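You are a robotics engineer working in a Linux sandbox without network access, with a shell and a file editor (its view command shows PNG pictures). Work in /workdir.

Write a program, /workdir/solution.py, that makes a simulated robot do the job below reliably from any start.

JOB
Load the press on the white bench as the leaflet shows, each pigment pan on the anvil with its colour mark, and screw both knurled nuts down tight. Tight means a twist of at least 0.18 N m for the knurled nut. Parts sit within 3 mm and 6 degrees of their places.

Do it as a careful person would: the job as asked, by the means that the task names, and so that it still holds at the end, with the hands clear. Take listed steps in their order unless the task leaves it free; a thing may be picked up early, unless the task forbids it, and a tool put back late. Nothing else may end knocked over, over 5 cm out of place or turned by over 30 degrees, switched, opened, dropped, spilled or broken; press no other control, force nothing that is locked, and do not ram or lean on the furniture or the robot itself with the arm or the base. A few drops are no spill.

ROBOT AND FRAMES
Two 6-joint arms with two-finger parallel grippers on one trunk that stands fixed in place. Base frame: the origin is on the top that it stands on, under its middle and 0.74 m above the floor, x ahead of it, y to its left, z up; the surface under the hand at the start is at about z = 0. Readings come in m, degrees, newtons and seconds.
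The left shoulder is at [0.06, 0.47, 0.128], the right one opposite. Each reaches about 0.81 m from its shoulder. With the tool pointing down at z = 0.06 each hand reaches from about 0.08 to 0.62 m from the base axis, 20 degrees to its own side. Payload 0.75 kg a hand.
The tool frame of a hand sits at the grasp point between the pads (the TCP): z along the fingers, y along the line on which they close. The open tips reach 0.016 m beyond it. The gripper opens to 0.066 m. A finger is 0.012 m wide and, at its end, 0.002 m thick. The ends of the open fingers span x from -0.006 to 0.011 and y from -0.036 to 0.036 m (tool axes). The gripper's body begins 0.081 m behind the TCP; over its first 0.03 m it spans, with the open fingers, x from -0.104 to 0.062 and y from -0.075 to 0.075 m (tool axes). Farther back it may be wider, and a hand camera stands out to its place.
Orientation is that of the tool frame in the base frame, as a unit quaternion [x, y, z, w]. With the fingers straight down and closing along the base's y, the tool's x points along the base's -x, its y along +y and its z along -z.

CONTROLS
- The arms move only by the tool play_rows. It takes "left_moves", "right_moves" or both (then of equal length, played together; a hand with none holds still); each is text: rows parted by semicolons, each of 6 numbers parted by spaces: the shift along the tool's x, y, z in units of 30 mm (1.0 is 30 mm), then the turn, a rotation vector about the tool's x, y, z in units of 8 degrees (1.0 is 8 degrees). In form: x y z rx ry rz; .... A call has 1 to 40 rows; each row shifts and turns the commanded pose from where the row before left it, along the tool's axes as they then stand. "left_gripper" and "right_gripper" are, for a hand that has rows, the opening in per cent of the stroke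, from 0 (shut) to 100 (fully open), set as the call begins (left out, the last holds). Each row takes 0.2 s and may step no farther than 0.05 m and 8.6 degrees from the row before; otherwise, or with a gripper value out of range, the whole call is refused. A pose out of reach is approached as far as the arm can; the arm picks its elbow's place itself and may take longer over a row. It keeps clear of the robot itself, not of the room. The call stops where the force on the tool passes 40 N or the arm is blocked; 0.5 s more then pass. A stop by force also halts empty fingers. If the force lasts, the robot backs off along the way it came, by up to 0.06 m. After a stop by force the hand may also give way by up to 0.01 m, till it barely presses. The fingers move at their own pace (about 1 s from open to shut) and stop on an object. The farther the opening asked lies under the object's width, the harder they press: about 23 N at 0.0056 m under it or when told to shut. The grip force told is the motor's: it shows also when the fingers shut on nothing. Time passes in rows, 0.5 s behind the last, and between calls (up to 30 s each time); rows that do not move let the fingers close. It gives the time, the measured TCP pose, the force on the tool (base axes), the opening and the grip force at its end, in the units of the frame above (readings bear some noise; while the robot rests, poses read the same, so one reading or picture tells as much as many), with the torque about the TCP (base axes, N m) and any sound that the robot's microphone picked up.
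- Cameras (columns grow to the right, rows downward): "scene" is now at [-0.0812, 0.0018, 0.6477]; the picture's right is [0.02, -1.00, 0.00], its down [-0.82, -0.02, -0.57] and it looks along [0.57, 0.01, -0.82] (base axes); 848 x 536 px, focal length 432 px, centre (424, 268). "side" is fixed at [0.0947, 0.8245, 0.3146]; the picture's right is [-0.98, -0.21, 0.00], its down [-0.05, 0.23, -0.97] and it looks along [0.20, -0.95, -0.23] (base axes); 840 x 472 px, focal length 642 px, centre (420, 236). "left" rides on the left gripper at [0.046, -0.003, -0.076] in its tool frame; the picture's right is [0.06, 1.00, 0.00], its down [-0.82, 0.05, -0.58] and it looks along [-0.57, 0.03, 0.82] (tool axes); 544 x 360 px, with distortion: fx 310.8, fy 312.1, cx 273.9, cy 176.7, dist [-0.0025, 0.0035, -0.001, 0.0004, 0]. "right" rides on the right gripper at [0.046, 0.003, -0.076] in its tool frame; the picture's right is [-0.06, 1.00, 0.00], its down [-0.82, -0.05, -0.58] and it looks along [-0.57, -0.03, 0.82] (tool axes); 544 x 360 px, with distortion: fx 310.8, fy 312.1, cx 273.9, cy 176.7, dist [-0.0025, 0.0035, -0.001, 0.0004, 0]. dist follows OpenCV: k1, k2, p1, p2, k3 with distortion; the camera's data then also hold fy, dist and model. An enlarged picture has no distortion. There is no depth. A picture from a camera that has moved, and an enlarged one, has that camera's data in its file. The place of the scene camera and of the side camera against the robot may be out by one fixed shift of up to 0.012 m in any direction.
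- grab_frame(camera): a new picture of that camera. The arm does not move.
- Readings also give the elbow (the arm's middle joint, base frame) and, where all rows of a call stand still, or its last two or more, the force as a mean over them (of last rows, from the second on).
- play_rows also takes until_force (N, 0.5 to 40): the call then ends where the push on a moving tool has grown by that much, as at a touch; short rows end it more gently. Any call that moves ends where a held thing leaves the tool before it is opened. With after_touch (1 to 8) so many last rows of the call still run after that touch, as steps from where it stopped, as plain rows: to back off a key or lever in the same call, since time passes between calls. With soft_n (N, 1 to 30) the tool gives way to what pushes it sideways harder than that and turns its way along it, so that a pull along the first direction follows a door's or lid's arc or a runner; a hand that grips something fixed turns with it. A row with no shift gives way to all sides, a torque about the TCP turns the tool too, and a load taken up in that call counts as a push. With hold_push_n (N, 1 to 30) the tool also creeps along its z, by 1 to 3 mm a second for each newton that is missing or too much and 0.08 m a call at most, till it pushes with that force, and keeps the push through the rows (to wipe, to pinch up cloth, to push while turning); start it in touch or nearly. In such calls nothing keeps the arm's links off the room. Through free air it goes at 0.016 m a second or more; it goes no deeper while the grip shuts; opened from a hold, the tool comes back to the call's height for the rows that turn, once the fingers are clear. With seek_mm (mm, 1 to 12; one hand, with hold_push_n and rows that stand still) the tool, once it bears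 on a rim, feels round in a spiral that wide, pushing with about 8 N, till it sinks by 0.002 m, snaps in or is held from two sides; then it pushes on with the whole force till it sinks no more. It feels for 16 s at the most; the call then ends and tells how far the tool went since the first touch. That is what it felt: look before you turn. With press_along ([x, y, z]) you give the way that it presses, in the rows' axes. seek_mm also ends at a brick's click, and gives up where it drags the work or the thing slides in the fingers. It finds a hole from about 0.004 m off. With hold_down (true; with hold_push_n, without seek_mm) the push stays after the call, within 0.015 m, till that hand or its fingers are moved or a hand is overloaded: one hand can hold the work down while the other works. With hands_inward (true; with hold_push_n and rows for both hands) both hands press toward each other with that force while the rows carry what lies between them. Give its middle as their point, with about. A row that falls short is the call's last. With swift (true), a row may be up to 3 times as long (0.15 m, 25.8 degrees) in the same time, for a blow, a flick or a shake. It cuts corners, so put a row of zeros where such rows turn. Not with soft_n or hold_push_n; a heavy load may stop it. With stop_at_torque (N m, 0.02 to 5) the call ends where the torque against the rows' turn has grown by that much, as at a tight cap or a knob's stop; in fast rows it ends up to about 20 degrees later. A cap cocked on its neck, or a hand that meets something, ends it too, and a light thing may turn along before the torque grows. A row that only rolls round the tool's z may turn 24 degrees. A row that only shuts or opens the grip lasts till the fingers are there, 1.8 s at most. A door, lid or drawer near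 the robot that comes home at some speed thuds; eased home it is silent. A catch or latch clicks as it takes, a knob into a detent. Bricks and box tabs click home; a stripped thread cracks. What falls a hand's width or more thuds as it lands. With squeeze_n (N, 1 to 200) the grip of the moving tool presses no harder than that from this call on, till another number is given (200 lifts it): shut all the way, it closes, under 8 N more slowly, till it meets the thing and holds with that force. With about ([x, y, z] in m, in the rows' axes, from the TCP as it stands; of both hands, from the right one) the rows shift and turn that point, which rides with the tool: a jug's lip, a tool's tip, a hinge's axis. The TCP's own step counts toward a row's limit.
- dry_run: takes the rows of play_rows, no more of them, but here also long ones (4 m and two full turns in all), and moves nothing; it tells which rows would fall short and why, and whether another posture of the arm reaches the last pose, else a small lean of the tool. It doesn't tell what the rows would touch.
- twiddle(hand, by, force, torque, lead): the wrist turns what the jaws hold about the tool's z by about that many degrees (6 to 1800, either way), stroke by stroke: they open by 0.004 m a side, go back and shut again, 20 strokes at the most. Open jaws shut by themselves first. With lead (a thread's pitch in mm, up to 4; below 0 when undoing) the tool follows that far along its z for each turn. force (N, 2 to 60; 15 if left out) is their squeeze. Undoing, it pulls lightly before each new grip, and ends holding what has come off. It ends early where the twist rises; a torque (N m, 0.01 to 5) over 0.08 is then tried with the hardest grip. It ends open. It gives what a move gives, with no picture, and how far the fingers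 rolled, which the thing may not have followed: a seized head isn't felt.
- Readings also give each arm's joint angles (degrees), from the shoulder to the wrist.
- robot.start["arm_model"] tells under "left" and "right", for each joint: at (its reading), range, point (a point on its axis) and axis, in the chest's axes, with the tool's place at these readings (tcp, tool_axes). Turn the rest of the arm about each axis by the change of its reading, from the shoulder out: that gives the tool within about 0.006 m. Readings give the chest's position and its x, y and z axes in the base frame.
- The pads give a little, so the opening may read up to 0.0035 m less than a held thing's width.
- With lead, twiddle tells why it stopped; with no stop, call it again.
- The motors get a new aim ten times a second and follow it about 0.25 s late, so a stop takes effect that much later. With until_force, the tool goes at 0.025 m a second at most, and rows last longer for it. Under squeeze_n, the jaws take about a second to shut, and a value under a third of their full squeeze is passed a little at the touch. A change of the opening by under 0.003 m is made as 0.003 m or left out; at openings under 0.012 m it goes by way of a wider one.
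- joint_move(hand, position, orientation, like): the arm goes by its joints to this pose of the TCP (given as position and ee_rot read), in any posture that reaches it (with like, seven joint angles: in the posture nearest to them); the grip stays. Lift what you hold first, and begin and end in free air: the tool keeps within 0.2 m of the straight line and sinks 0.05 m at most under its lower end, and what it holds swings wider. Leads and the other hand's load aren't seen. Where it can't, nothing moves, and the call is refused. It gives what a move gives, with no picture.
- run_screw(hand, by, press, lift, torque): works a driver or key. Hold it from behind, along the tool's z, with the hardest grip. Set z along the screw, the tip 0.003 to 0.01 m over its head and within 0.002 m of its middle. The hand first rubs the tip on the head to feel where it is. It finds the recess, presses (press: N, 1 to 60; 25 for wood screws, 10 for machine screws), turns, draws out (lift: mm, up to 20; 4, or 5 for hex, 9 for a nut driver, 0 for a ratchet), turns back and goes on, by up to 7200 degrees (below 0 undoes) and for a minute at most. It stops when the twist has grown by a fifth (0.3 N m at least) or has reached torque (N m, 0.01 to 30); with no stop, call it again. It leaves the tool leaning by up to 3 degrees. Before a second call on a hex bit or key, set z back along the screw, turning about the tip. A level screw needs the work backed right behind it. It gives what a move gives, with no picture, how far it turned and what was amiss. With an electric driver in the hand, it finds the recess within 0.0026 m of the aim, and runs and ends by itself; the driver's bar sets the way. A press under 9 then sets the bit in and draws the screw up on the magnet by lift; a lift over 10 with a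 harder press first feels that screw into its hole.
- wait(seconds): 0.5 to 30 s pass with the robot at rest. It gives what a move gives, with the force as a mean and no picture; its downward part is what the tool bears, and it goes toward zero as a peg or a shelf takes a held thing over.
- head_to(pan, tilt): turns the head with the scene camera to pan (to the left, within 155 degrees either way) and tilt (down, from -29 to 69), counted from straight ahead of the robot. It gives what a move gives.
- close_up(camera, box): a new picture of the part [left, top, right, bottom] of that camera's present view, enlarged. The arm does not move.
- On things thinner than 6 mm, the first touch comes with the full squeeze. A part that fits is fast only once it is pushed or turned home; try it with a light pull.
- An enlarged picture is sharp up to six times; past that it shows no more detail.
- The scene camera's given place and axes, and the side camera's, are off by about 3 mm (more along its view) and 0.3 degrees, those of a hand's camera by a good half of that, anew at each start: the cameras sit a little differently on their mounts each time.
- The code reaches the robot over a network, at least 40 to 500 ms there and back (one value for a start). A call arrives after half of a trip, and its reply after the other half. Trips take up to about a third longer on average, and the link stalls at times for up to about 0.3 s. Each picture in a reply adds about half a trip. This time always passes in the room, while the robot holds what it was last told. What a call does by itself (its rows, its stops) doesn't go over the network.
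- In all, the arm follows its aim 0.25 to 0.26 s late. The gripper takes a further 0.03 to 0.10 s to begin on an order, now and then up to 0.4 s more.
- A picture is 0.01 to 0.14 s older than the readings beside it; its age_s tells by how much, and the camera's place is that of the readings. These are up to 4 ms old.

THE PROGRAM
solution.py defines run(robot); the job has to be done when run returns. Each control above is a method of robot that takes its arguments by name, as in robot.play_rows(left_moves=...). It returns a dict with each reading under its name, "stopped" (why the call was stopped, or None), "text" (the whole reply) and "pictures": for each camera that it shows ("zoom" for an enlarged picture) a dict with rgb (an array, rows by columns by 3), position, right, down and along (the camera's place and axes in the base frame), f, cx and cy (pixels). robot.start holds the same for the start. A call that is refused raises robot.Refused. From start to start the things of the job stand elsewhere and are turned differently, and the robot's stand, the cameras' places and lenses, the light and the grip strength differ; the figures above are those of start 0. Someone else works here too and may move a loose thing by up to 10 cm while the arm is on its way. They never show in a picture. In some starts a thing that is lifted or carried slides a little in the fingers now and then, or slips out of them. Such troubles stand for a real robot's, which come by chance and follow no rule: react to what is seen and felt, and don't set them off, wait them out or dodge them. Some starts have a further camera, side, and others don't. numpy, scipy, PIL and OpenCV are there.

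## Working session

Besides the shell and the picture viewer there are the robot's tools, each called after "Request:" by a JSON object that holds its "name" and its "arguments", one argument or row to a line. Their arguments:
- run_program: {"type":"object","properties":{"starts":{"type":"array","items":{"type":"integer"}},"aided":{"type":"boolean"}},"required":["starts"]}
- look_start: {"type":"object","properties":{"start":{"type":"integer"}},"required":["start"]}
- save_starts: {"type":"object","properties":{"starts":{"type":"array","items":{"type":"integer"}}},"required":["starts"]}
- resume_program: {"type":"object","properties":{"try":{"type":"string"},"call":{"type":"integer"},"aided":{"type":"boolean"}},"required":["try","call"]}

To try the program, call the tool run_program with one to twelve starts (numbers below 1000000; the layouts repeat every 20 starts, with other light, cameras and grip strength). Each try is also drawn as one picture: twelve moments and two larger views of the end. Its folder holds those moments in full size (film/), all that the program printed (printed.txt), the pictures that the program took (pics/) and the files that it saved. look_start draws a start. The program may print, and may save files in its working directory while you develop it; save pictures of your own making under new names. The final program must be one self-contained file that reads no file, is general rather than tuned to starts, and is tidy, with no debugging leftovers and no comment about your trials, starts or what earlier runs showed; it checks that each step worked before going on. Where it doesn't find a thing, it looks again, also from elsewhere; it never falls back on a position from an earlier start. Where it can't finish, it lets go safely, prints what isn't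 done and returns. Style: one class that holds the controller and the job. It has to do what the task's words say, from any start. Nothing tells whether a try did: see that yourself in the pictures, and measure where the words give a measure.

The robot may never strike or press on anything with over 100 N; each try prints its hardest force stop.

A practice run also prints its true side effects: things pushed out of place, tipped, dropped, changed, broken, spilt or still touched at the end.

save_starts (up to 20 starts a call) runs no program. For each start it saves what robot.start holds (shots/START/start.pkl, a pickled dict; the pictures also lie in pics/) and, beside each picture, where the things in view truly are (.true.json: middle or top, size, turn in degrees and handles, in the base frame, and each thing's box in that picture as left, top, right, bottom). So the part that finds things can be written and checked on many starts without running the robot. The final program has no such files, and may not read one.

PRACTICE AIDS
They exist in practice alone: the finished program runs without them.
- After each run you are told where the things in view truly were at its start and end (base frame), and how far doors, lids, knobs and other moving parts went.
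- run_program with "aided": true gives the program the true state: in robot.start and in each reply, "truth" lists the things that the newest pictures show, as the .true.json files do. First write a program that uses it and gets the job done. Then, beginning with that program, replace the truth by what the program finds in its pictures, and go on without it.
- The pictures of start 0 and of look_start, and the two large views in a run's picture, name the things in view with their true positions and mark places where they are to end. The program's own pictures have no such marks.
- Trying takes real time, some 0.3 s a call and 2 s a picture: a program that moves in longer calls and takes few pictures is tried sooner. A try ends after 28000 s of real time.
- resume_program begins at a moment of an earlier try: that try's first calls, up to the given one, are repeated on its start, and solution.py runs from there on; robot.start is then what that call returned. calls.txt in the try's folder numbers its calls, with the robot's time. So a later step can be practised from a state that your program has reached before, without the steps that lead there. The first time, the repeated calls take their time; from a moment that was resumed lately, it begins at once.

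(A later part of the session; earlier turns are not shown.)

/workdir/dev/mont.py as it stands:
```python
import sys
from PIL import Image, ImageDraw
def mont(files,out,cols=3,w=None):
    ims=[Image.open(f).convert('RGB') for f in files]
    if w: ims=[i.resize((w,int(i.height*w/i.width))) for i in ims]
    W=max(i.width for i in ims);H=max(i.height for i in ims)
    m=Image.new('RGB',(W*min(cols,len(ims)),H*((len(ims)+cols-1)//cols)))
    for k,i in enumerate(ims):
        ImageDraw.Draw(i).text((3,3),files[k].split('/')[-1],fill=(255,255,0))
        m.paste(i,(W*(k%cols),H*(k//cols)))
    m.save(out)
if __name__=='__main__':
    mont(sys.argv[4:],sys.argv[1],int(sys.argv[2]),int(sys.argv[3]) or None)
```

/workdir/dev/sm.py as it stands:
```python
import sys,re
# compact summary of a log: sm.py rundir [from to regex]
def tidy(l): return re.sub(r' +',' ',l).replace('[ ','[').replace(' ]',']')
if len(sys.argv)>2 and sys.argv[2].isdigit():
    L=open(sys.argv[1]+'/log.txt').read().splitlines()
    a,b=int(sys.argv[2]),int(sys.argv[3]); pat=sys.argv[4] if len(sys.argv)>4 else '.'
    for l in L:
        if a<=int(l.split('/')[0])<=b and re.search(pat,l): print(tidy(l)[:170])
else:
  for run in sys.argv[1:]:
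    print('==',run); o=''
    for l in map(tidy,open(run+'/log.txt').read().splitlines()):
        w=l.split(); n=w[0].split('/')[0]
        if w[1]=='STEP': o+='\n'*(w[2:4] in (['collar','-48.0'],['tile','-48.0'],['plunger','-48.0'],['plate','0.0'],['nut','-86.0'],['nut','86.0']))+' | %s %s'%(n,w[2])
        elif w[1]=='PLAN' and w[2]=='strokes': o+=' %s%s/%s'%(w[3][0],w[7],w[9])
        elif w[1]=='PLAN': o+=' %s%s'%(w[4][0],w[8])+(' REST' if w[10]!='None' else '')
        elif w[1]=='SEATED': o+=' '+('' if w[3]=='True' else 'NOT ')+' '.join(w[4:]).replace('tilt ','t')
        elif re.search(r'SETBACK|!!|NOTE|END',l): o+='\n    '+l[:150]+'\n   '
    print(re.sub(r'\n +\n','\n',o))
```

```bash
cd /workdir/runs; python3 ../dev/mont.py /tmp/m.png 3 520 031_start8/o0927.jpg 031_start8/o0947.jpg 031_start8/o0977.jpg 031_start8/o0931.jpg 031_start8/o1049.jpg 031_start8/o0783.jpg; cd ..; python3 dev/sm.py runs/031_start19 373 515 'see (plate|press)|held|lower ->|SETB|insert' | cut -c1-110 | head -60
```

```text
375/823 see plate ok 0.88/153/1 [0.6 -1.1 2.4 0.2 0.3 0.2] sd [3.9 3.9 2.2 0.9 0.9 1.2]
375/823 see press NO 0.58/371/5 [0.1 -0.6 0.9 -0.4 -0.1 -0.] sd [2.3 2.4 1.7 0.4 0.5 0.6]
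377/828 see plate ok 0.90/151/3 [-0.9 0. 0.2 0.1 0.1 -0.3] sd [0.8 0.8 1.3 0.5 0.4 0.2]
382/841 see plate ok 0.79/143/1 [-0.3 -0.1 -0.5 -0.2 -0.1 -0.3] sd [0.8 0.6 0.9 1. 1.4 1.5]
382/841 held [-0.5 -0. 1. 0.4 0.1 0.1]
383/841 see press ok 0.79/42/3 [-2.3 -0.1 -0.5 -0.1 0.3 0.1] sd [2.3 2.3 1.4 0.6 0.6 0.5]
385/846 see press ok 0.69/22/7 [-0.7 -0. -3.7 -0.2 -0.9 0.1] sd [1. 0.6 1.3 0.4 0.5 0.2]
387/851 see press ok 0.70/145/8 [1.6 0.1 2.1 0.4 0.2 -0.3] sd [1.1 0.8 1.3 0.4 0.5 0.2]
387/851 insert
390/859 see plate ok 0.79/143/0 [0.1 -0. -0.2 -0. -0.1 0.] sd [0.5 0.1 0.7 0.4 1. 0.1]
390/859 held [-0.5 -0. 1.1 0.4 0. 0.1]
397/874 lower -> 6.0
397/874 SETBACK the guide plate has not found both posts
400/879 see plate ok 0.78/143/1 [0.1 -0. -0.1 0. -0.8 0.] sd [0.5 0.1 0.6 0.4 1. 0.1]
400/879 held [-0.3 -0.1 1.1 0.4 -0.8 0.1]
401/879 see press ok 0.80/44/4 [-0.3 0.1 0.6 0. -0.2 0.3] sd [2.2 2.1 1. 0.3 0.3 1.]
403/884 see press ok 0.79/32/7 [0.5 -0.6 -0.9 -0.4 -0.3 0.1] sd [1. 0.6 1. 0.3 0.4 0.2]
405/889 see press ok 0.71/140/6 [0.4 0.1 1.6 0.1 0.3 -0.3] sd [0.9 0.7 0.9 0.2 0.3 0.2]
405/889 insert
410/902 see plate ok 0.78/143/0 [0. -0. 0. 0. -0. 0.] sd [0.5 0.1 0.6 0.3 1. 0.1]
410/902 held [-0.3 -0.1 1.1 0.4 -0.8 0.1]
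419/922 lower -> 5.9
419/922 SETBACK the guide plate has not found both posts
422/927 see plate ok 0.79/143/1 [-0. 0. 0.2 0. -0.9 -0.] sd [0.5 0.1 0.6 0.3 1. 0.1]
422/927 held [-0.1 -0.1 0.9 0.3 -1.7 0.1]
423/927 see press ok 0.78/46/3 [-0.6 0.5 0. -0.1 -0.2 0.2] sd [2.2 2.1 0.9 0.3 0.3 1.]
425/932 see press NO 0.65/17/8 [-0.9 -0. -4.4 -0.1 -0.3 0.1] sd [0.9 0.6 1. 0.3 0.3 0.2]
427/937 see press ok 0.68/145/7 [0.9 -0.5 1.5 0.1 0.1 -0.4] sd [1. 0.7 0.8 0.2 0.2 0.3]
427/937 insert
429/941 see plate ok 0.78/143/0 [-0. 0. 0. -0. -0. 0.] sd [0.5 0.1 0.6 0.3 1. 0.1]
429/941 held [-0.1 -0.1 0.9 0.3 -1.7 0.1]
441/970 lower -> 5.8
441/970 SETBACK the guide plate has not found both posts
444/975 see plate ok 0.77/143/1 [0.1 -0. -0.1 0. -0.9 0.1] sd [0.5 0.1 0.6 0.3 1. 0.1]
444/975 held [0.1 -0.1 0.9 0.3 -2.6 0.1]
445/975 see press ok 0.79/47/2 [-1. -0.2 -1.6 -0.1 0. -0.1] sd [2.2 2.2 1. 0.3 0.4 1.]
447/980 see press ok 0.83/28/10 [0.6 -0.6 2.2 0.1 0.4 -0.] sd [0.9 0.5 1. 0.3 0.4 0.2]
449/984 see press ok 0.67/142/5 [0.2 0.3 1.2 0.2 0.1 -0.1] sd [1. 0.8 0.7 0.2 0.2 0.2]
449/984 insert
453/994 see plate ok 0.78/143/0 [-0.1 0. 0.2 -0. 0.1 -0.] sd [0.5 0.1 0.6 0.3 1. 0.1]
453/994 held [0.1 -0. 0.8 0.3 -2.5 0.1]
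457/1002 lower -> 5.8
457/1002 SETBACK the guide plate has not found both posts
460/1010 see plate ok 0.87/143/1 [0.2 -0. -0.2 0.2 -0.6 0.1] sd [0.5 0.1 0.6 0.3 1. 0.1]
460/1010 held [0.2 -0.1 0.8 0.2 -3.1 0.]
461/1010 see press NO 0.57/119/3 [2.1 -2.6 -0.6 -0. 0.3 -0.3] sd [3.1 3.2 1.3 0.3 0.4 1.2]
470/1027 lower -> 9.1
473/1031 see plate ok 0.89/151/1 [0.5 0.6 -0.4 -0.2 0.3 0.5] sd [4. 4.1 1. 0.5 0.4 2.1]
473/1031 see press NO 0.55/96/6 [-0.1 2.7 2. -0.5 -0.2 0.3] sd [3. 3. 1. 0.3 0.3 1.2]
475/1035 see plate ok 0.88/150/0 [-0. -0.6 0.1 -0.2 0. 0.2] sd [2.1 2.1 0.8 0.4 0.3 1.]
475/1035 see press NO 0.59/382/4 [1.6 -1.2 0. -0.1 -0.1 -0.1] sd [2.9 3. 1. 0.3 0.3 1.2]
478/1043 see plate ok 0.89/151/2 [-0.1 -0.1 0.3 -0.1 -0.1 -0.3] sd [0.8 0.8 0.7 0.3 0.3 0.2]
484/1058 see plate ok 0.84/144/1 [-0.4 -0.2 -0.6 -0.4 -0.2 -0.3] sd [0.8 0.6 0.8 1. 1.4 1.5]
484/1058 held [-1. -0.2 0.1 0. -0.2 0.2]
485/1058 see press ok 0.63/164/5 [0.5 0.4 -0.7 0.1 -0.1 0.1] sd [3. 2.9 1.5 0.6 0.6 1.1]
487/1063 see press ok 0.69/134/5 [-0.3 -0.1 0.1 0.2 0.1 0.] sd [0.8 0.8 1.2 0.4 0.4 0.3]
489/1068 see press ok 0.70/20/11 [0.8 0.2 -2.2 -0.1 0.8 0.1] sd [0.7 0.6 1.1 0.3 0.3 0.2]
489/1068 insert
492/1074 see plate ok 0.84/143/2 [0.1 0.1 -0.3 -0. -0.1 0.1] sd [0.5 0.1 0.7 0.4 1. 0.1]
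492/1074 held [-1. -0.1 0.3 0. -0.3 0.1]
```

View /tmp/m.png

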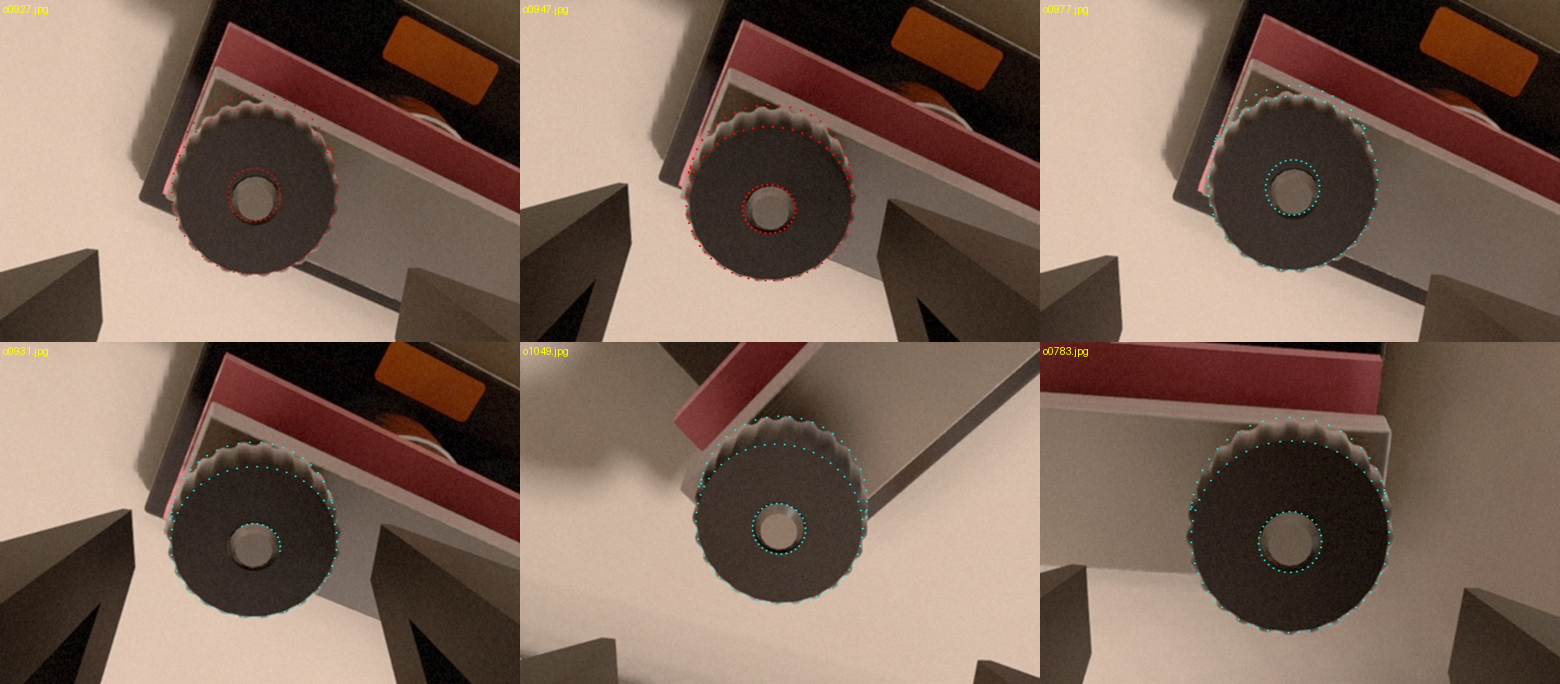

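```bash
cd /workdir/runs/031_start19; python3 ../../dev/mont.py /tmp/m.png 3 600 o0383.jpg o0385.jpg o0387.jpg o0390.jpg o0485.jpg o0487.jpg; cd ../..; python3 dev/sm.py runs/031_start19 515 700 'see (press)|held|lower ->|SETB|insert|err' | cut -c1-110 | head -60; python3 dev/sm.py runs/031_start19 373 500 'err' | cut -c1-110
```

```text
517/1115 see press NO 0.50/19/36 [-7.9 12.3 -4.9 -0.4 -0. -0.1] sd [3. 3.3 2.7 0.4 0.5 0.7]
517/1115 err [4.5 -2.9 -0.7 -1.9 -2.1 2.2]
525/1137 held [0.4 -0.1 -0.9 0.3 -0.1 -0.3]
526/1137 see press ok 0.82/46/4 [0.5 0.7 -0.6 0.1 0.7 -0.2] sd [1.7 1.6 0.9 0.3 0.4 0.5]
526/1137 err [3.2 0.8 0.6 -1.2 -2.4 0.9]
529/1144 see press ok 0.88/33/3 [-0.5 -0.1 -0.7 -0. 0.6 0.] sd [0.5 0.4 0.9 0.3 0.3 0.2]
529/1144 err [3.2 0.7 0.8 -1.1 -2.1 0.9]
531/1148 see press ok 0.70/63/5 [-0.9 0.1 0.5 0.3 0.1 -0.1] sd [0.8 0.7 0.7 0.2 0.2 0.2]
531/1148 err [3.2 0.9 0.1 -1.2 -2.8 1.2]
531/1148 insert
536/1160 held [0.5 -0.1 -1. 0.5 -0.1 -0.3]
548/1189 lower -> 0.4
549/1189 held [0.5 -0.1 -1. 0.6 -0.1 -0.2]
560/1206 lower -> 2.4
569/1220 lower -> 4.4
578/1234 lower -> 4.2
589/1252 lower -> 4.1
598/1266 lower -> 4.0
608/1281 lower -> 4.3
616/1293 lower -> 4.1
620/1300 lower -> 26.2
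638/1327 lower -> 4.1
648/1342 lower -> 4.0
660/1360 lower -> 2.2
670/1376 lower -> 4.0
670/1376 SETBACK the pressure bar does not go down
673/1380 held [0.4 -0.1 -0.9 0.4 0.2 -0.2]
674/1380 see press ok 0.87/42/2 [-0.2 -0.9 -0. -0.2 0.4 0.4] sd [2.1 2.1 0.7 0.2 0.2 1.]
674/1380 err [3.3 0.8 0.2 -1.2 -2.6 1.2]
677/1387 see press ok 0.87/36/1 [-0.2 0.3 -0.8 0.2 0.2 -0.2] sd [0.9 0.8 0.8 0.3 0.3 0.3]
677/1387 err [3.8 0.3 0.9 -0.9 -2.1 0.9]
679/1392 see press ok 0.69/62/10 [0.3 0.6 1. 0.1 -0.2 -0.5] sd [0.6 0.6 0.8 0.3 0.2 0.2]
679/1392 err [3.9 0.6 0.8 -0.9 -2.3 1.]
679/1392 insert
681/1396 held [0.9 -0.2 1.3 0.2 0.2 -0.2]
688/1411 lower -> -4.5
689/1411 held [1.1 -0.2 2.1 0.1 -0.1 -0.2]
693/1418 lower -> 0.1
693/1418 lower -> 0.1
696/1421 see press ok 0.72/140/1 [0.1 -0.1 0.3 0. 0.3 0.1] sd [0.9 0.9 0.8 0.3 0.3 0.4]
696/1421 err [3.4 0.7 0.1 -1.2 -2.5 1.1]
699/1429 see press NO 0.67/16/6 [-1.4 1.9 4. -0.4 -0. -0.4] sd [1.6 1.6 1.5 0.3 0.3 0.4]
699/1429 err [5.5 -0.7 0.4 -1.8 -2.2 2.4]
375/823 err [4.6 -1.4 -1. -1.6 -2.4 2.3]
383/841 err [2.7 1.5 0.7 -1.3 -2.4 1.]
385/846 err [1.6 2.4 1.9 -1.8 -2.9 0.9]
387/851 err [2.6 1.2 1. -1.5 -2.9 1.]
401/879 err [2.1 1.6 0.8 -1.6 -3. 0.9]
403/884 err [2. 1.5 1.1 -1.9 -3.1 0.9]
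405/889 err [2.7 1.3 0.7 -1.6 -3. 1.]
423/927 err [2.1 1.5 0.8 -1.8 -3.1 0.9]
425/932 err [2.1 1.5 0.8 -1.8 -3.1 0.9]
427/937 err [2.7 1.1 0.4 -1.5 -3. 1.1]
445/975 err [2.1 1.9 0.9 -1.7 -2.9 0.8]
447/980 err [2.3 1.3 0.5 -1.5 -2.8 0.8]
449/984 err [2.9 1. 0.2 -1.4 -2.9 1.1]
473/1031 err [4.8 -0.8 -0.9 -1.4 -2.3 2.4]
475/1035 err [4.9 -1.6 -1.1 -1.5 -2.3 2.3]
485/1058 err [3.9 0.2 0.1 -1. -3.1 1.1]
487/1063 err [3.6 0. 0.1 -0.9 -3.1 1.]
489/1068 err [4.5 -0.1 0.5 -0.7 -2.7 1.1]
```

View /tmp/m.png

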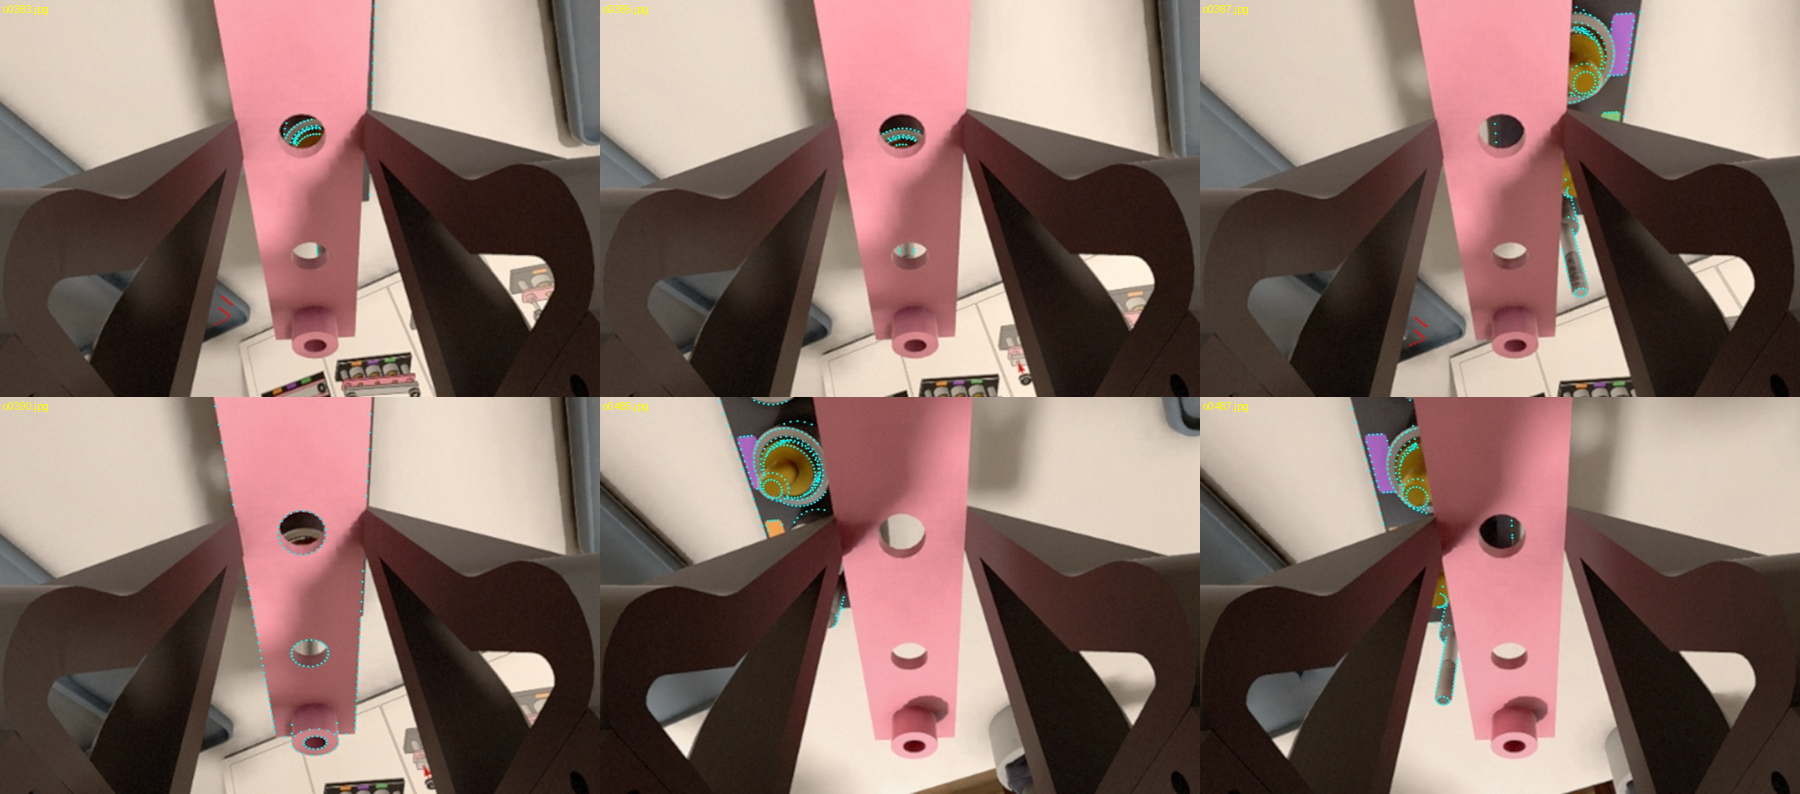

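```bash
cd /workdir; python3 dev/sm.py runs/031_start19 373 398 'PLAN|mv|ap ' | cut -c1-150 | tail -17; python3 dev/sm.py runs/031_start19 470 502 'PLAN|mv|ap ' | cut -c1-150 | (head -1; tail -8);  python3 dev/sm.py runs/031_start19 515 570 'PLAN|mv|ap ' | cut -c1-150 | (head -1; tail -34 | awk 'NR%2==0')
```

```text
374/823 mv 16 z97.6 miss [1.1 0.4 -3. -0.2 -0. 0.2] bias [0. 0. 0. 0. 0. 0.] F [1.3 1. 4.6] w46.7 post [78. 73. 54.]
376/828 ap z54.7 miss [0.5 -0.4 -0.9 -0. -0.3 -0.] bias [0. 0. 0. 0. 0. 0.] F [1.6 1. 4.5] w46.7 post [83. 65. 54.]
378/831 ap z30.7 miss [-0.2 0.7 -1.1 -0.3 -0.2 0.1] bias [0. 0. 0. 0. 0. 0.] F [1.1 0.7 3.4] w46.7 post [85. 61. 54.]
380/835 mv 5 z66.3 miss [0.9 -0.9 -1.7 -0.6 0. -0.] bias [0. 0. 0. 0. 0. 0.] F [2.1 1.5 -7.9] w34.8 post [82. 66. 54.]
381/841 mv 26 z133.9 miss [-0.3 0.6 0.7 0.1 0.2 0.] bias [0. 0. 0. 0. 0. 0.] F [-2.8 -2.3 2.2] w34.8 post [33. 94. -92.]
384/846 ap z117.3 miss [0.8 0.2 -0.8 0.3 -0. -0.2] bias [0. 0. 0. 0. 0. 0.] F [1.7 2.7 4.4] w34.8 post [33. 92. -90.]
386/851 ap z117.2 miss [0.5 0.4 -0.4 0.3 0. 0.] bias [0. 0. 0. 0. 0. 0.] F [-0.4 0. 3.7] w34.8 post [50. 84. -89.]
388/856 ap z114.2 miss [0. 0.9 1.7 0.5 -0.2 0.] bias [0. 0. 0. 0. 0. 0.] F [-4.2 -6.6 1.5] w34.8 post [35. 91. -90.]
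389/859 ap z114.2 miss [-0.2 0.2 -0.2 -0.1 0.1 0.1] bias [-0. 0.7 1.5 0.5 -0.2 0.] F [-3.2 -3.6 2.3] w34.8 post [35. 90. -90.]
391/862 ap z112.8 miss [0.5 0.3 -0.9 -0.2 0.1 0.1] bias [-0. 0.7 1.5 0.5 -0.2 0.] F [2.1 2.7 3.6] w34.8 post [36. 90. -90.]
392/865 ap z112.8 miss [-0.2 0.6 -0.6 0.1 -0.1 0.] bias [0.4 1. 0.7 0.3 -0. 0.1] F [1.5 1.5 4.2] w34.8 post [35. 91. -89.]
393/868 ap z112.8 miss [0. 1.6 0.4 0.4 -0.1 0.] bias [0.3 1.4 0.2 0.4 -0.1 0.1] F [-4.9 -8.9 2.4] w34.8 post [35. 91. -89.]
394/870 ap z112.8 miss [-0.2 -0.4 0.5 -0.3 0.2 -0.] bias [0.3 2. 0.4 0.6 -0.1 0.1] F [-0.3 -0.1 5.1] w34.8 post [36. 90. -89.]
395/872 mv 2 z109.9 miss [-0.5 -0.6 -2. -0.3 0.2 0.1] bias [0.3 1.9 0.4 0.4 -0.1 0.1] F [-6.7 -11.7 2.4] w34.8 post [36. 90. -90.]
396/873 mv 2 z107.4 miss [-0.5 -0.6 -4.4 -0.3 0.2 0.1] bias [0.1 1.7 0.4 0.3 -0. 0.2] F [2.9 3.1 10.4] w34.8 post [36. 90. -90.]
397/874 mv 2 z104.9 miss [-0.6 -0.7 -6.9 -0.4 0.1 0.1] bias [-0.1 1.5 0.4 0.2 0.1 0.2] F [-8.9 -14.6 4.7] w34.8 post [36. 90. -89.]
398/876 mv 4 z141.8 miss [0.6 -2.3 -4.7 -0.6 0.4 -0.2] bias [-0.1 1.5 0.4 0.2 0.1 0.2] F [5.9 9. -3.1] w34.8 post [32. 94. -90.]
470/1027 mv 2 z23.4 miss [-2.3 -0.3 -7.3 -0.4 0.6 0.4] bias [-0.4 2.3 0. -0.4 0.1 0.6] F [-4.3 -5. 14.1] w34.8 post [83. 64. 52.]
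515/1108 PLAN bar 0.0 right cost 2.0 lean 0 rest None 0.0s
557/1202 mv 2 z82.4 miss [-0.6 -0.3 -3.4 -0.6 0.3 0.1] bias [-1.2 1.1 2.8 0.8 -0.3 0.1] F [6.9 11.1 10.9] w23.2 post [41. 84. -90.]
559/1205 mv 2 z77.5 miss [-0.6 -0.2 -8.2 -0.6 0.3 0.1] bias [-1.6 1. 2.8 0.4 -0. 0.2] F [-4.7 -7. 8.1] w23.2 post [41. 84. -90.]
561/1208 mv 2 z94.7 miss [0.6 -1.1 -6.5 -0.6 0.3 -0.2] bias [0.6 0.7 2.8 0.7 -0.1 -0.1] F [-0.3 -0.6 -7.2] w23.2 post [38. 87. -90.]
563/1211 mv 2 z95.2 miss [-0.5 0.9 1.8 0.6 -0.2 -0.] bias [0.8 0.9 2.8 0.6 -0.1 -0.1] F [-2.4 -3.7 0.8] w23.2 post [38. 88. -90.]
565/1214 mv 2 z89.2 miss [-1. -0.2 1.5 -0.1 0.1 0.2] bias [0.2 1.2 2.8 1. -0.3 -0.1] F [3.2 5.2 4.3] w23.2 post [40. 85. -90.]
567/1217 mv 2 z83.2 miss [-1.1 -0.2 -4.5 -0.5 0.3 0.2] bias [-0.6 1.1 2.8 0.8 -0.2 0.1] F [5.8 9.1 12.9] w23.2 post [40. 85. -90.]
569/1220 mv 2 z77.2 miss [-1.1 -0.2 -10.5 -0.6 0.2 0.2] bias [-1.4 1. 2.8 0.4 0.1 0.2] F [-1.6 -3. 12.4] w23.2 post [41. 85. -90.]
```

```bash
cd /workdir && wc -l dev/p*.py dev/debug.py && cat dev/p1_geom.py dev/p2_shapes.py
```

```text
   83 dev/p1_geom.py
  195 dev/p2_shapes.py
  239 dev/p3_vision.py
  122 dev/p4_hand.py
  942 dev/p5_class.py
    4 dev/p9_run.py
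   16 dev/plot.py
  107 dev/debug.py
 1708 total
"""Loads the three-pan press. Lengths are in millimetres and poses are 4x4 matrices."""
from functools import cache
from itertools import permutations, product
from math import cos, sin
from types import SimpleNamespace as Record

import cv2
import numpy as np
from scipy.spatial.transform import Rotation

inv = np.linalg.inv
norm = np.linalg.norm


# ---------------------------------------------------------------- poses

def rigid(rotation=None, position=(0, 0, 0)):
    pose = np.eye(4)
    if rotation is not None:
        pose[:3, :3] = rotation
    pose[:3, 3] = position
    return pose


def turned(rotvec):
    return cv2.Rodrigues(np.array(rotvec, float))[0]


def rotvec_of(matrix):
    return Rotation.from_matrix(matrix[:3, :3]).as_rotvec()


def standing(x=0.0, y=0.0, z=0.0, yaw=0.0):
    """Pose of something upright; yaw in radians."""
    return rigid(turned([0, 0, yaw]), (x, y, z))


def nudge(step):
    """Pose of a shift and a rotation vector."""
    return rigid(turned(step[3:]), step[:3])


def step_of(pose):
    return np.r_[pose[:3, 3], rotvec_of(pose)]


def moved(pose, twist):
    """The pose shifted and turned about its own origin, both in the axes in which it is given."""
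    return rigid(turned(twist[3:]) @ pose[:3, :3], pose[:3, 3] + twist[:3])


def twist_between(start, end):
    return np.r_[end[:3, 3] - start[:3, 3], rotvec_of(end[:3, :3] @ start[:3, :3].T)]


def shifted(pose, shift):
    return rigid(pose[:3, :3], pose[:3, 3] + shift)


def raised(pose, height):
    return shifted(pose, (0, 0, height))


def apply(pose, points):
    return np.asarray(points, float) @ pose[:3, :3].T + pose[:3, 3]


def yaw_of(pose):
    return np.arctan2(pose[1, 0], pose[0, 0])


def tilt_of(pose):
    return np.degrees(np.arccos(np.clip(pose[2, 2], -1, 1)))


def wrapped(angle, period=2 * np.pi):
    return (angle + period / 2) % period - period / 2


def spread(shift, depth, tilt, yaw):
    """Covariance of a pose from its standard deviations; the angles are given in degrees."""
    return np.diag(np.r_[shift, shift, depth, np.radians([tilt, tilt, yaw])] ** 2)


# ---------------------------------------------------------------- shapes
# A shape has edges to be matched in pictures and solids that hide things or can be hit.
# An edge sample is a row: point, tangent, outward direction, kind of contrast, weight as a part of
# the outline, weight on the near side (where an upper edge only parts two faces of one colour), and
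# the number of the loose piece that it belongs to, if any.

ANY, BRIGHT, DARK, TINT = range(4)
ANVILS, POSTS = (-48.0, 0.0, 48.0), (-86.0, 86.0)
BASE_TOP, ANVIL_TOP, SHOULDER_TOP, THREAD_END, POST_TOP, MARK_Y = 14.0, 22.0, 48.0, 70.0, 92.0, -28.0


def samples(points, tangents, outward, kind, weight):
    count = len(points)
    parts = [np.broadcast_to(np.array(a, float), (count, 3)) for a in (points, tangents, outward)]
    return np.hstack(parts + [np.tile(np.r_[kind, np.broadcast_to(weight, 2), 0], (count, 1))])


def ring(x, z, radius, count, kind=ANY, weight=1.0):
    angle = (np.arange(count) + 0.5) * 2 * np.pi / count
    out = np.c_[np.cos(angle), np.sin(angle), 0 * angle]
    return samples([x, 0, z] + radius * out, np.cross([0, 0, 1], out), out, kind, weight)


def line(start, end, count, outward, kind=ANY, weight=1.0):
    start, end = np.array(start, float), np.array(end, float)
    along = (np.arange(count)[:, None] + 1) / (count + 1)
    return samples(start + along * (end - start), (end - start) / norm(end - start), outward, kind, weight)


def outline(x, y, z, half, counts, kind=ANY, weight=1.0):
    a, b = half
    return np.vstack([line((x - a, y + s * b, z), (x + a, y + s * b, z), counts[0], (0, s, 0), kind, weight)
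                      for s in (-1, 1)]
                     + [line((x + s * a, y - b, z), (x + s * a, y + b, z), counts[1], (s, 0, 0), kind, weight)
                        for s in (-1, 1)])


def solid(x, low, high, size, holes=()):
    """An upright cylinder (size is a radius) or a box (size is two half widths), with bores."""
    return Record(x=x, low=low, high=high, size=size, holes=holes)


def shape(edges, walls, solids, height, radius, round_=True):
    return Record(edges=np.vstack(edges), walls=walls, solids=solids, height=height, radius=radius, round=round_)


def press_shape():
    edges = [outline(0, 0, BASE_TOP - 0.3, (104.8, 35.8), (36, 12), DARK, (1, 0.3)),
             outline(0, 0, 2.3, (104.8, 35.8), (18, 6), DARK, 0.3)]
    walls, solids = [], [solid(0, 2.3, BASE_TOP - 0.3, (104.8, 35.8))]
    for x in ANVILS:
        edges += [ring(x, ANVIL_TOP - 0.3, 12.9, 32, BRIGHT),
                  outline(x, MARK_Y, BASE_TOP, (14.05, 5.1), (8, 4), TINT)]
        solids.append(solid(x, BASE_TOP, ANVIL_TOP - 0.3, 12.9))
    for x in POSTS:
        edges += [ring(x, SHOULDER_TOP - 0.1, 7.95, 16, ANY, 0.6), ring(x, POST_TOP, 2.9, 10, ANY, 0.6)]
        walls += [(x, BASE_TOP + 4, SHOULDER_TOP, 8.0, 7, ANY), (x, SHOULDER_TOP, POST_TOP - 1.5, 3.93, 16, ANY)]
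        solids += [solid(x, BASE_TOP, SHOULDER_TOP - 0.1, 8.0), solid(x, SHOULDER_TOP, POST_TOP - 0.8, 3.93)]
    return shape(edges, walls, solids, POST_TOP, 111.0, False)


def plate_shape():
    edges = [outline(0, 0, 6, (100, 18), (50, 8), TINT, (1, 0.25)), outline(0, 0, 0, (100, 18), (50, 8), TINT, 0.75)]
    edges += [ring(x, 6, 6.8, 24) for x in ANVILS]
    edges += [ring(x, 18, r, 16) for x in POSTS for r in (9.5, 4.6)]
    solids = [solid(0, 0, 6, (100, 18), [(x, 6.8) for x in ANVILS] + [(x, 4.6) for x in POSTS])]
    solids += [solid(x, 6, 18, 9.5, [(x, 4.6)]) for x in POSTS]
    return shape(edges, [(x, 6, 18, 9.5, 2, ANY) for x in POSTS], solids, 18.0, 102.0, False)


def bar_shape():
    edges = [outline(0, 0, 9.9, (99.9, 11.9), (50, 10), ANY, (1, 0.25)), outline(0, 0, 0.2, (100, 12), (50, 10), ANY, 0.75)]
    edges += [ring(x, 9.9, 4.75, 24) for x in POSTS]
    return shape(edges, [], [solid(0, 0.2, 9.9, (100, 12), [(x, 4.75) for x in POSTS])], 10.0, 101.0, False)


SHAPES = {
    "press": press_shape(),
    "pan": shape([ring(0, 4, 12.2, 64, TINT), ring(0, 4, 13.0, 40, BRIGHT, 0.5)], [],
                 [solid(0, 0.5, 4, 13.0)], 4.0, 13.0),
    "collar": shape([ring(0, 21.4, 19, 56), ring(0, 22, 15.45, 36, ANY, 0.5), ring(0, 20.2, 13.6, 48),
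                     ring(0, 0.5, 19, 32, ANY, 0.3), ring(0, 1.8, 13.6, 24, ANY, 0.3)],
                    [(0, 1, 21, 19, 2, ANY)], [solid(0, 1.8, 20.2, 19, [(0, 13.6)])], 22.0, 19.0),
    "tile": shape([ring(0, 6.1, 12.5, 64, ANY, (1, 0)), ring(0, 0.9, 12.5, 64), ring(0, 7, 11.6, 48, ANY, 0.4)], [],
                  [solid(0, 0.9, 6.1, 12.5)], 7.0, 12.5),
    "plunger": shape([ring(0, 7.7, 12.6, 48), ring(0, 0.5, 12.6, 36, ANY, 0.7), ring(0, 33, 4.0, 20),
                      ring(0, 30.2, 6.1, 20, ANY, 0.5)], [(0, 10, 30, 6.0, 10, ANY)],
                     [solid(0, 0.5, 7.7, 12.5), solid(0, 7.7, 30.4, 6.0)], 33.0, 12.5),
    "plate": plate_shape(),
    "bar": bar_shape(),
    "nut": shape([ring(0, 15, 13.5, 56), ring(0, 15, 4.3, 32), ring(0, 5.5, 14.1, 48, ANY, 0.5)],
                 [(0, 6, 14, 14.1, 2, ANY)], [solid(0, 5.5, 14.2, 14.1, [(0, 4.3)]), solid(0, 0, 5.5, 7.6, [(0, 4.3)])],
                 15.0, 14.4),
}


def joined(body, other, x, z):
    """A shape with another one standing on it as a loose piece, less the rims of its close-fitting holes."""
    edges = other.edges * np.r_[np.ones(10), 0.6, 0.6, 0] + np.r_[x, 0, z, np.zeros(9), body.edges[:, 12].max() + 1]
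    edges = edges[distance_to(edges[:, :3], [s for s in body.solids if s.high > z + 3]) > 1.2]
    solids = [solid(x + s.x, z + s.low, z + s.high, s.size, [(x + at, r) for at, r in s.holes]) for s in other.solids]
    return shape([body.edges, edges], body.walls, body.solids + solids, body.height, body.radius, False)


def level_edges(body, eye):
    """The fixed edges of a shape, with the weights that they have from this side."""
    edges = body.edges.copy()
    near = ((eye - edges[:, :3]) * edges[:, 6:9]).sum(1) > 0
    edges[near, 10] = edges[near, 11]
    return edges[edges[:, 10] > 0]


def edges_seen_from(body, eye):
    """The fixed edges of a shape and the outlines of its round walls."""
    edges = [level_edges(body, eye)]
    for x, low, high, radius, count, kind in body.walls:
        towards = np.arctan2(eye[1], eye[0] - x)
        opening = np.arccos(min(1.0, radius / np.hypot(eye[0] - x, eye[1])))
        for angle in (towards - opening, towards + opening):
            out = np.array([np.cos(angle), np.sin(angle), 0])
            edges.append(line([x, 0, low] + radius * out, [x, 0, high] + radius * out, count, out, kind))
    return np.vstack(edges)


def hidden(points, eye, solids, slack):
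    """Which points lie behind the solids, these being grown by slack."""
    ray = eye - points
    ray[np.abs(ray) < 1e-9] = 1e-9

    def slab(axis, low, high):
        a, b = (low - points[:, axis]) / ray[:, axis], (high - points[:, axis]) / ray[:, axis]
        return np.minimum(a, b), np.maximum(a, b)

    def tube(x, radius):
        start = points[:, :2] - (x, 0)
        a, b = (ray[:, :2] ** 2).sum(1), (start * ray[:, :2]).sum(1)
        square = b * b - a * ((start ** 2).sum(1) - radius ** 2)
        root = np.sqrt(np.maximum(square, 0))
        return np.where(square > 0, (-b - root) / a, 9), np.where(square > 0, (root - b) / a, -9)

    result = np.zeros(len(points), bool)
    for part in solids:
        spans = [slab(2, part.low - slack, part.high + slack)]
        if np.isscalar(part.size):
            spans.append(tube(part.x, part.size + slack))
        else:
            a, b = np.add(part.size, slack)
            spans += [slab(0, part.x - a, part.x + a), slab(1, -b, b)]
        enter = np.maximum(np.max([s[0] for s in spans], 0), 0)
        leave = np.minimum(np.min([s[1] for s in spans], 0), 1)
        behind = leave > enter
        for x, radius in part.holes:
            a, b = tube(x, radius - slack)
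            behind &= (a > enter) | (b < leave)
        result |= behind
    return result


def distance_to(points, solids):
    """Distance from points to the nearest of the solids; bores count as filled."""
    best = np.full(points.shape[:-1], np.inf)
    for part in solids:
        x, y = points[..., 0] - part.x, points[..., 1]
        gaps = [np.maximum(part.low - points[..., 2], points[..., 2] - part.high)]
        if np.isscalar(part.size):
            gaps.append(np.hypot(x, y) - part.size)
        else:
            gaps += [np.abs(x) - part.size[0], np.abs(y) - part.size[1]]
        gaps = np.array(gaps)
        best = np.minimum(best, norm(np.maximum(gaps, 0), axis=0) + np.minimum(gaps.max(0), 0))
    return best


# The finger on the side of +y in the tool frame, y counted from its pad.
TIP_NEAR, TIP_FAR, TIP_Z = 8.4, -1.6, 16.3
TIP_MIDDLE = (TIP_NEAR + TIP_FAR) / 2
FINGER_EDGES = (((TIP_NEAR, 0.1, TIP_Z - 0.1), (TIP_FAR, 0.1, TIP_Z + 0.1), 10, (0, -1, 0)),
                ((TIP_FAR, 0.1, TIP_Z + 0.1), (-9.1, 0.1, -30.1), 24, (0, -1, 0)),
                ((TIP_NEAR, 1.5, TIP_Z - 0.1), (14.8, 15.2, -15.1), 24, (1, 1, 1)))
FINGER_HULLS = (((TIP_NEAR, 0, TIP_Z), (TIP_NEAR, 1.5, TIP_Z), (TIP_FAR, 0, TIP_Z), (19.5, 25, -38), (19.5, 0, -38),
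                 (-19, 3.6, -55), (-19, 45, -55), (19.5, 45, -55)),
                ((20, 0, -36), (20, 30, -36), (28, 0, -47), (28, 34, -47), (28, 0, -58), (28, 34, -58),
                 (0, 4, -58), (0, 34, -58)))


def on_finger(points, side, opening):
    return (np.array(points, float) + (0, opening / 2, 0)) * (1, side, 1)


def fingers_shape(opening):
    edges = [line(on_finger(a, side, opening), on_finger(b, side, opening), count, np.multiply(out, (1, side, 1)), DARK)
             for side in (-1, 1) for a, b, count, out in FINGER_EDGES]
    return shape(edges, [], [], TIP_Z, 40, False)
```

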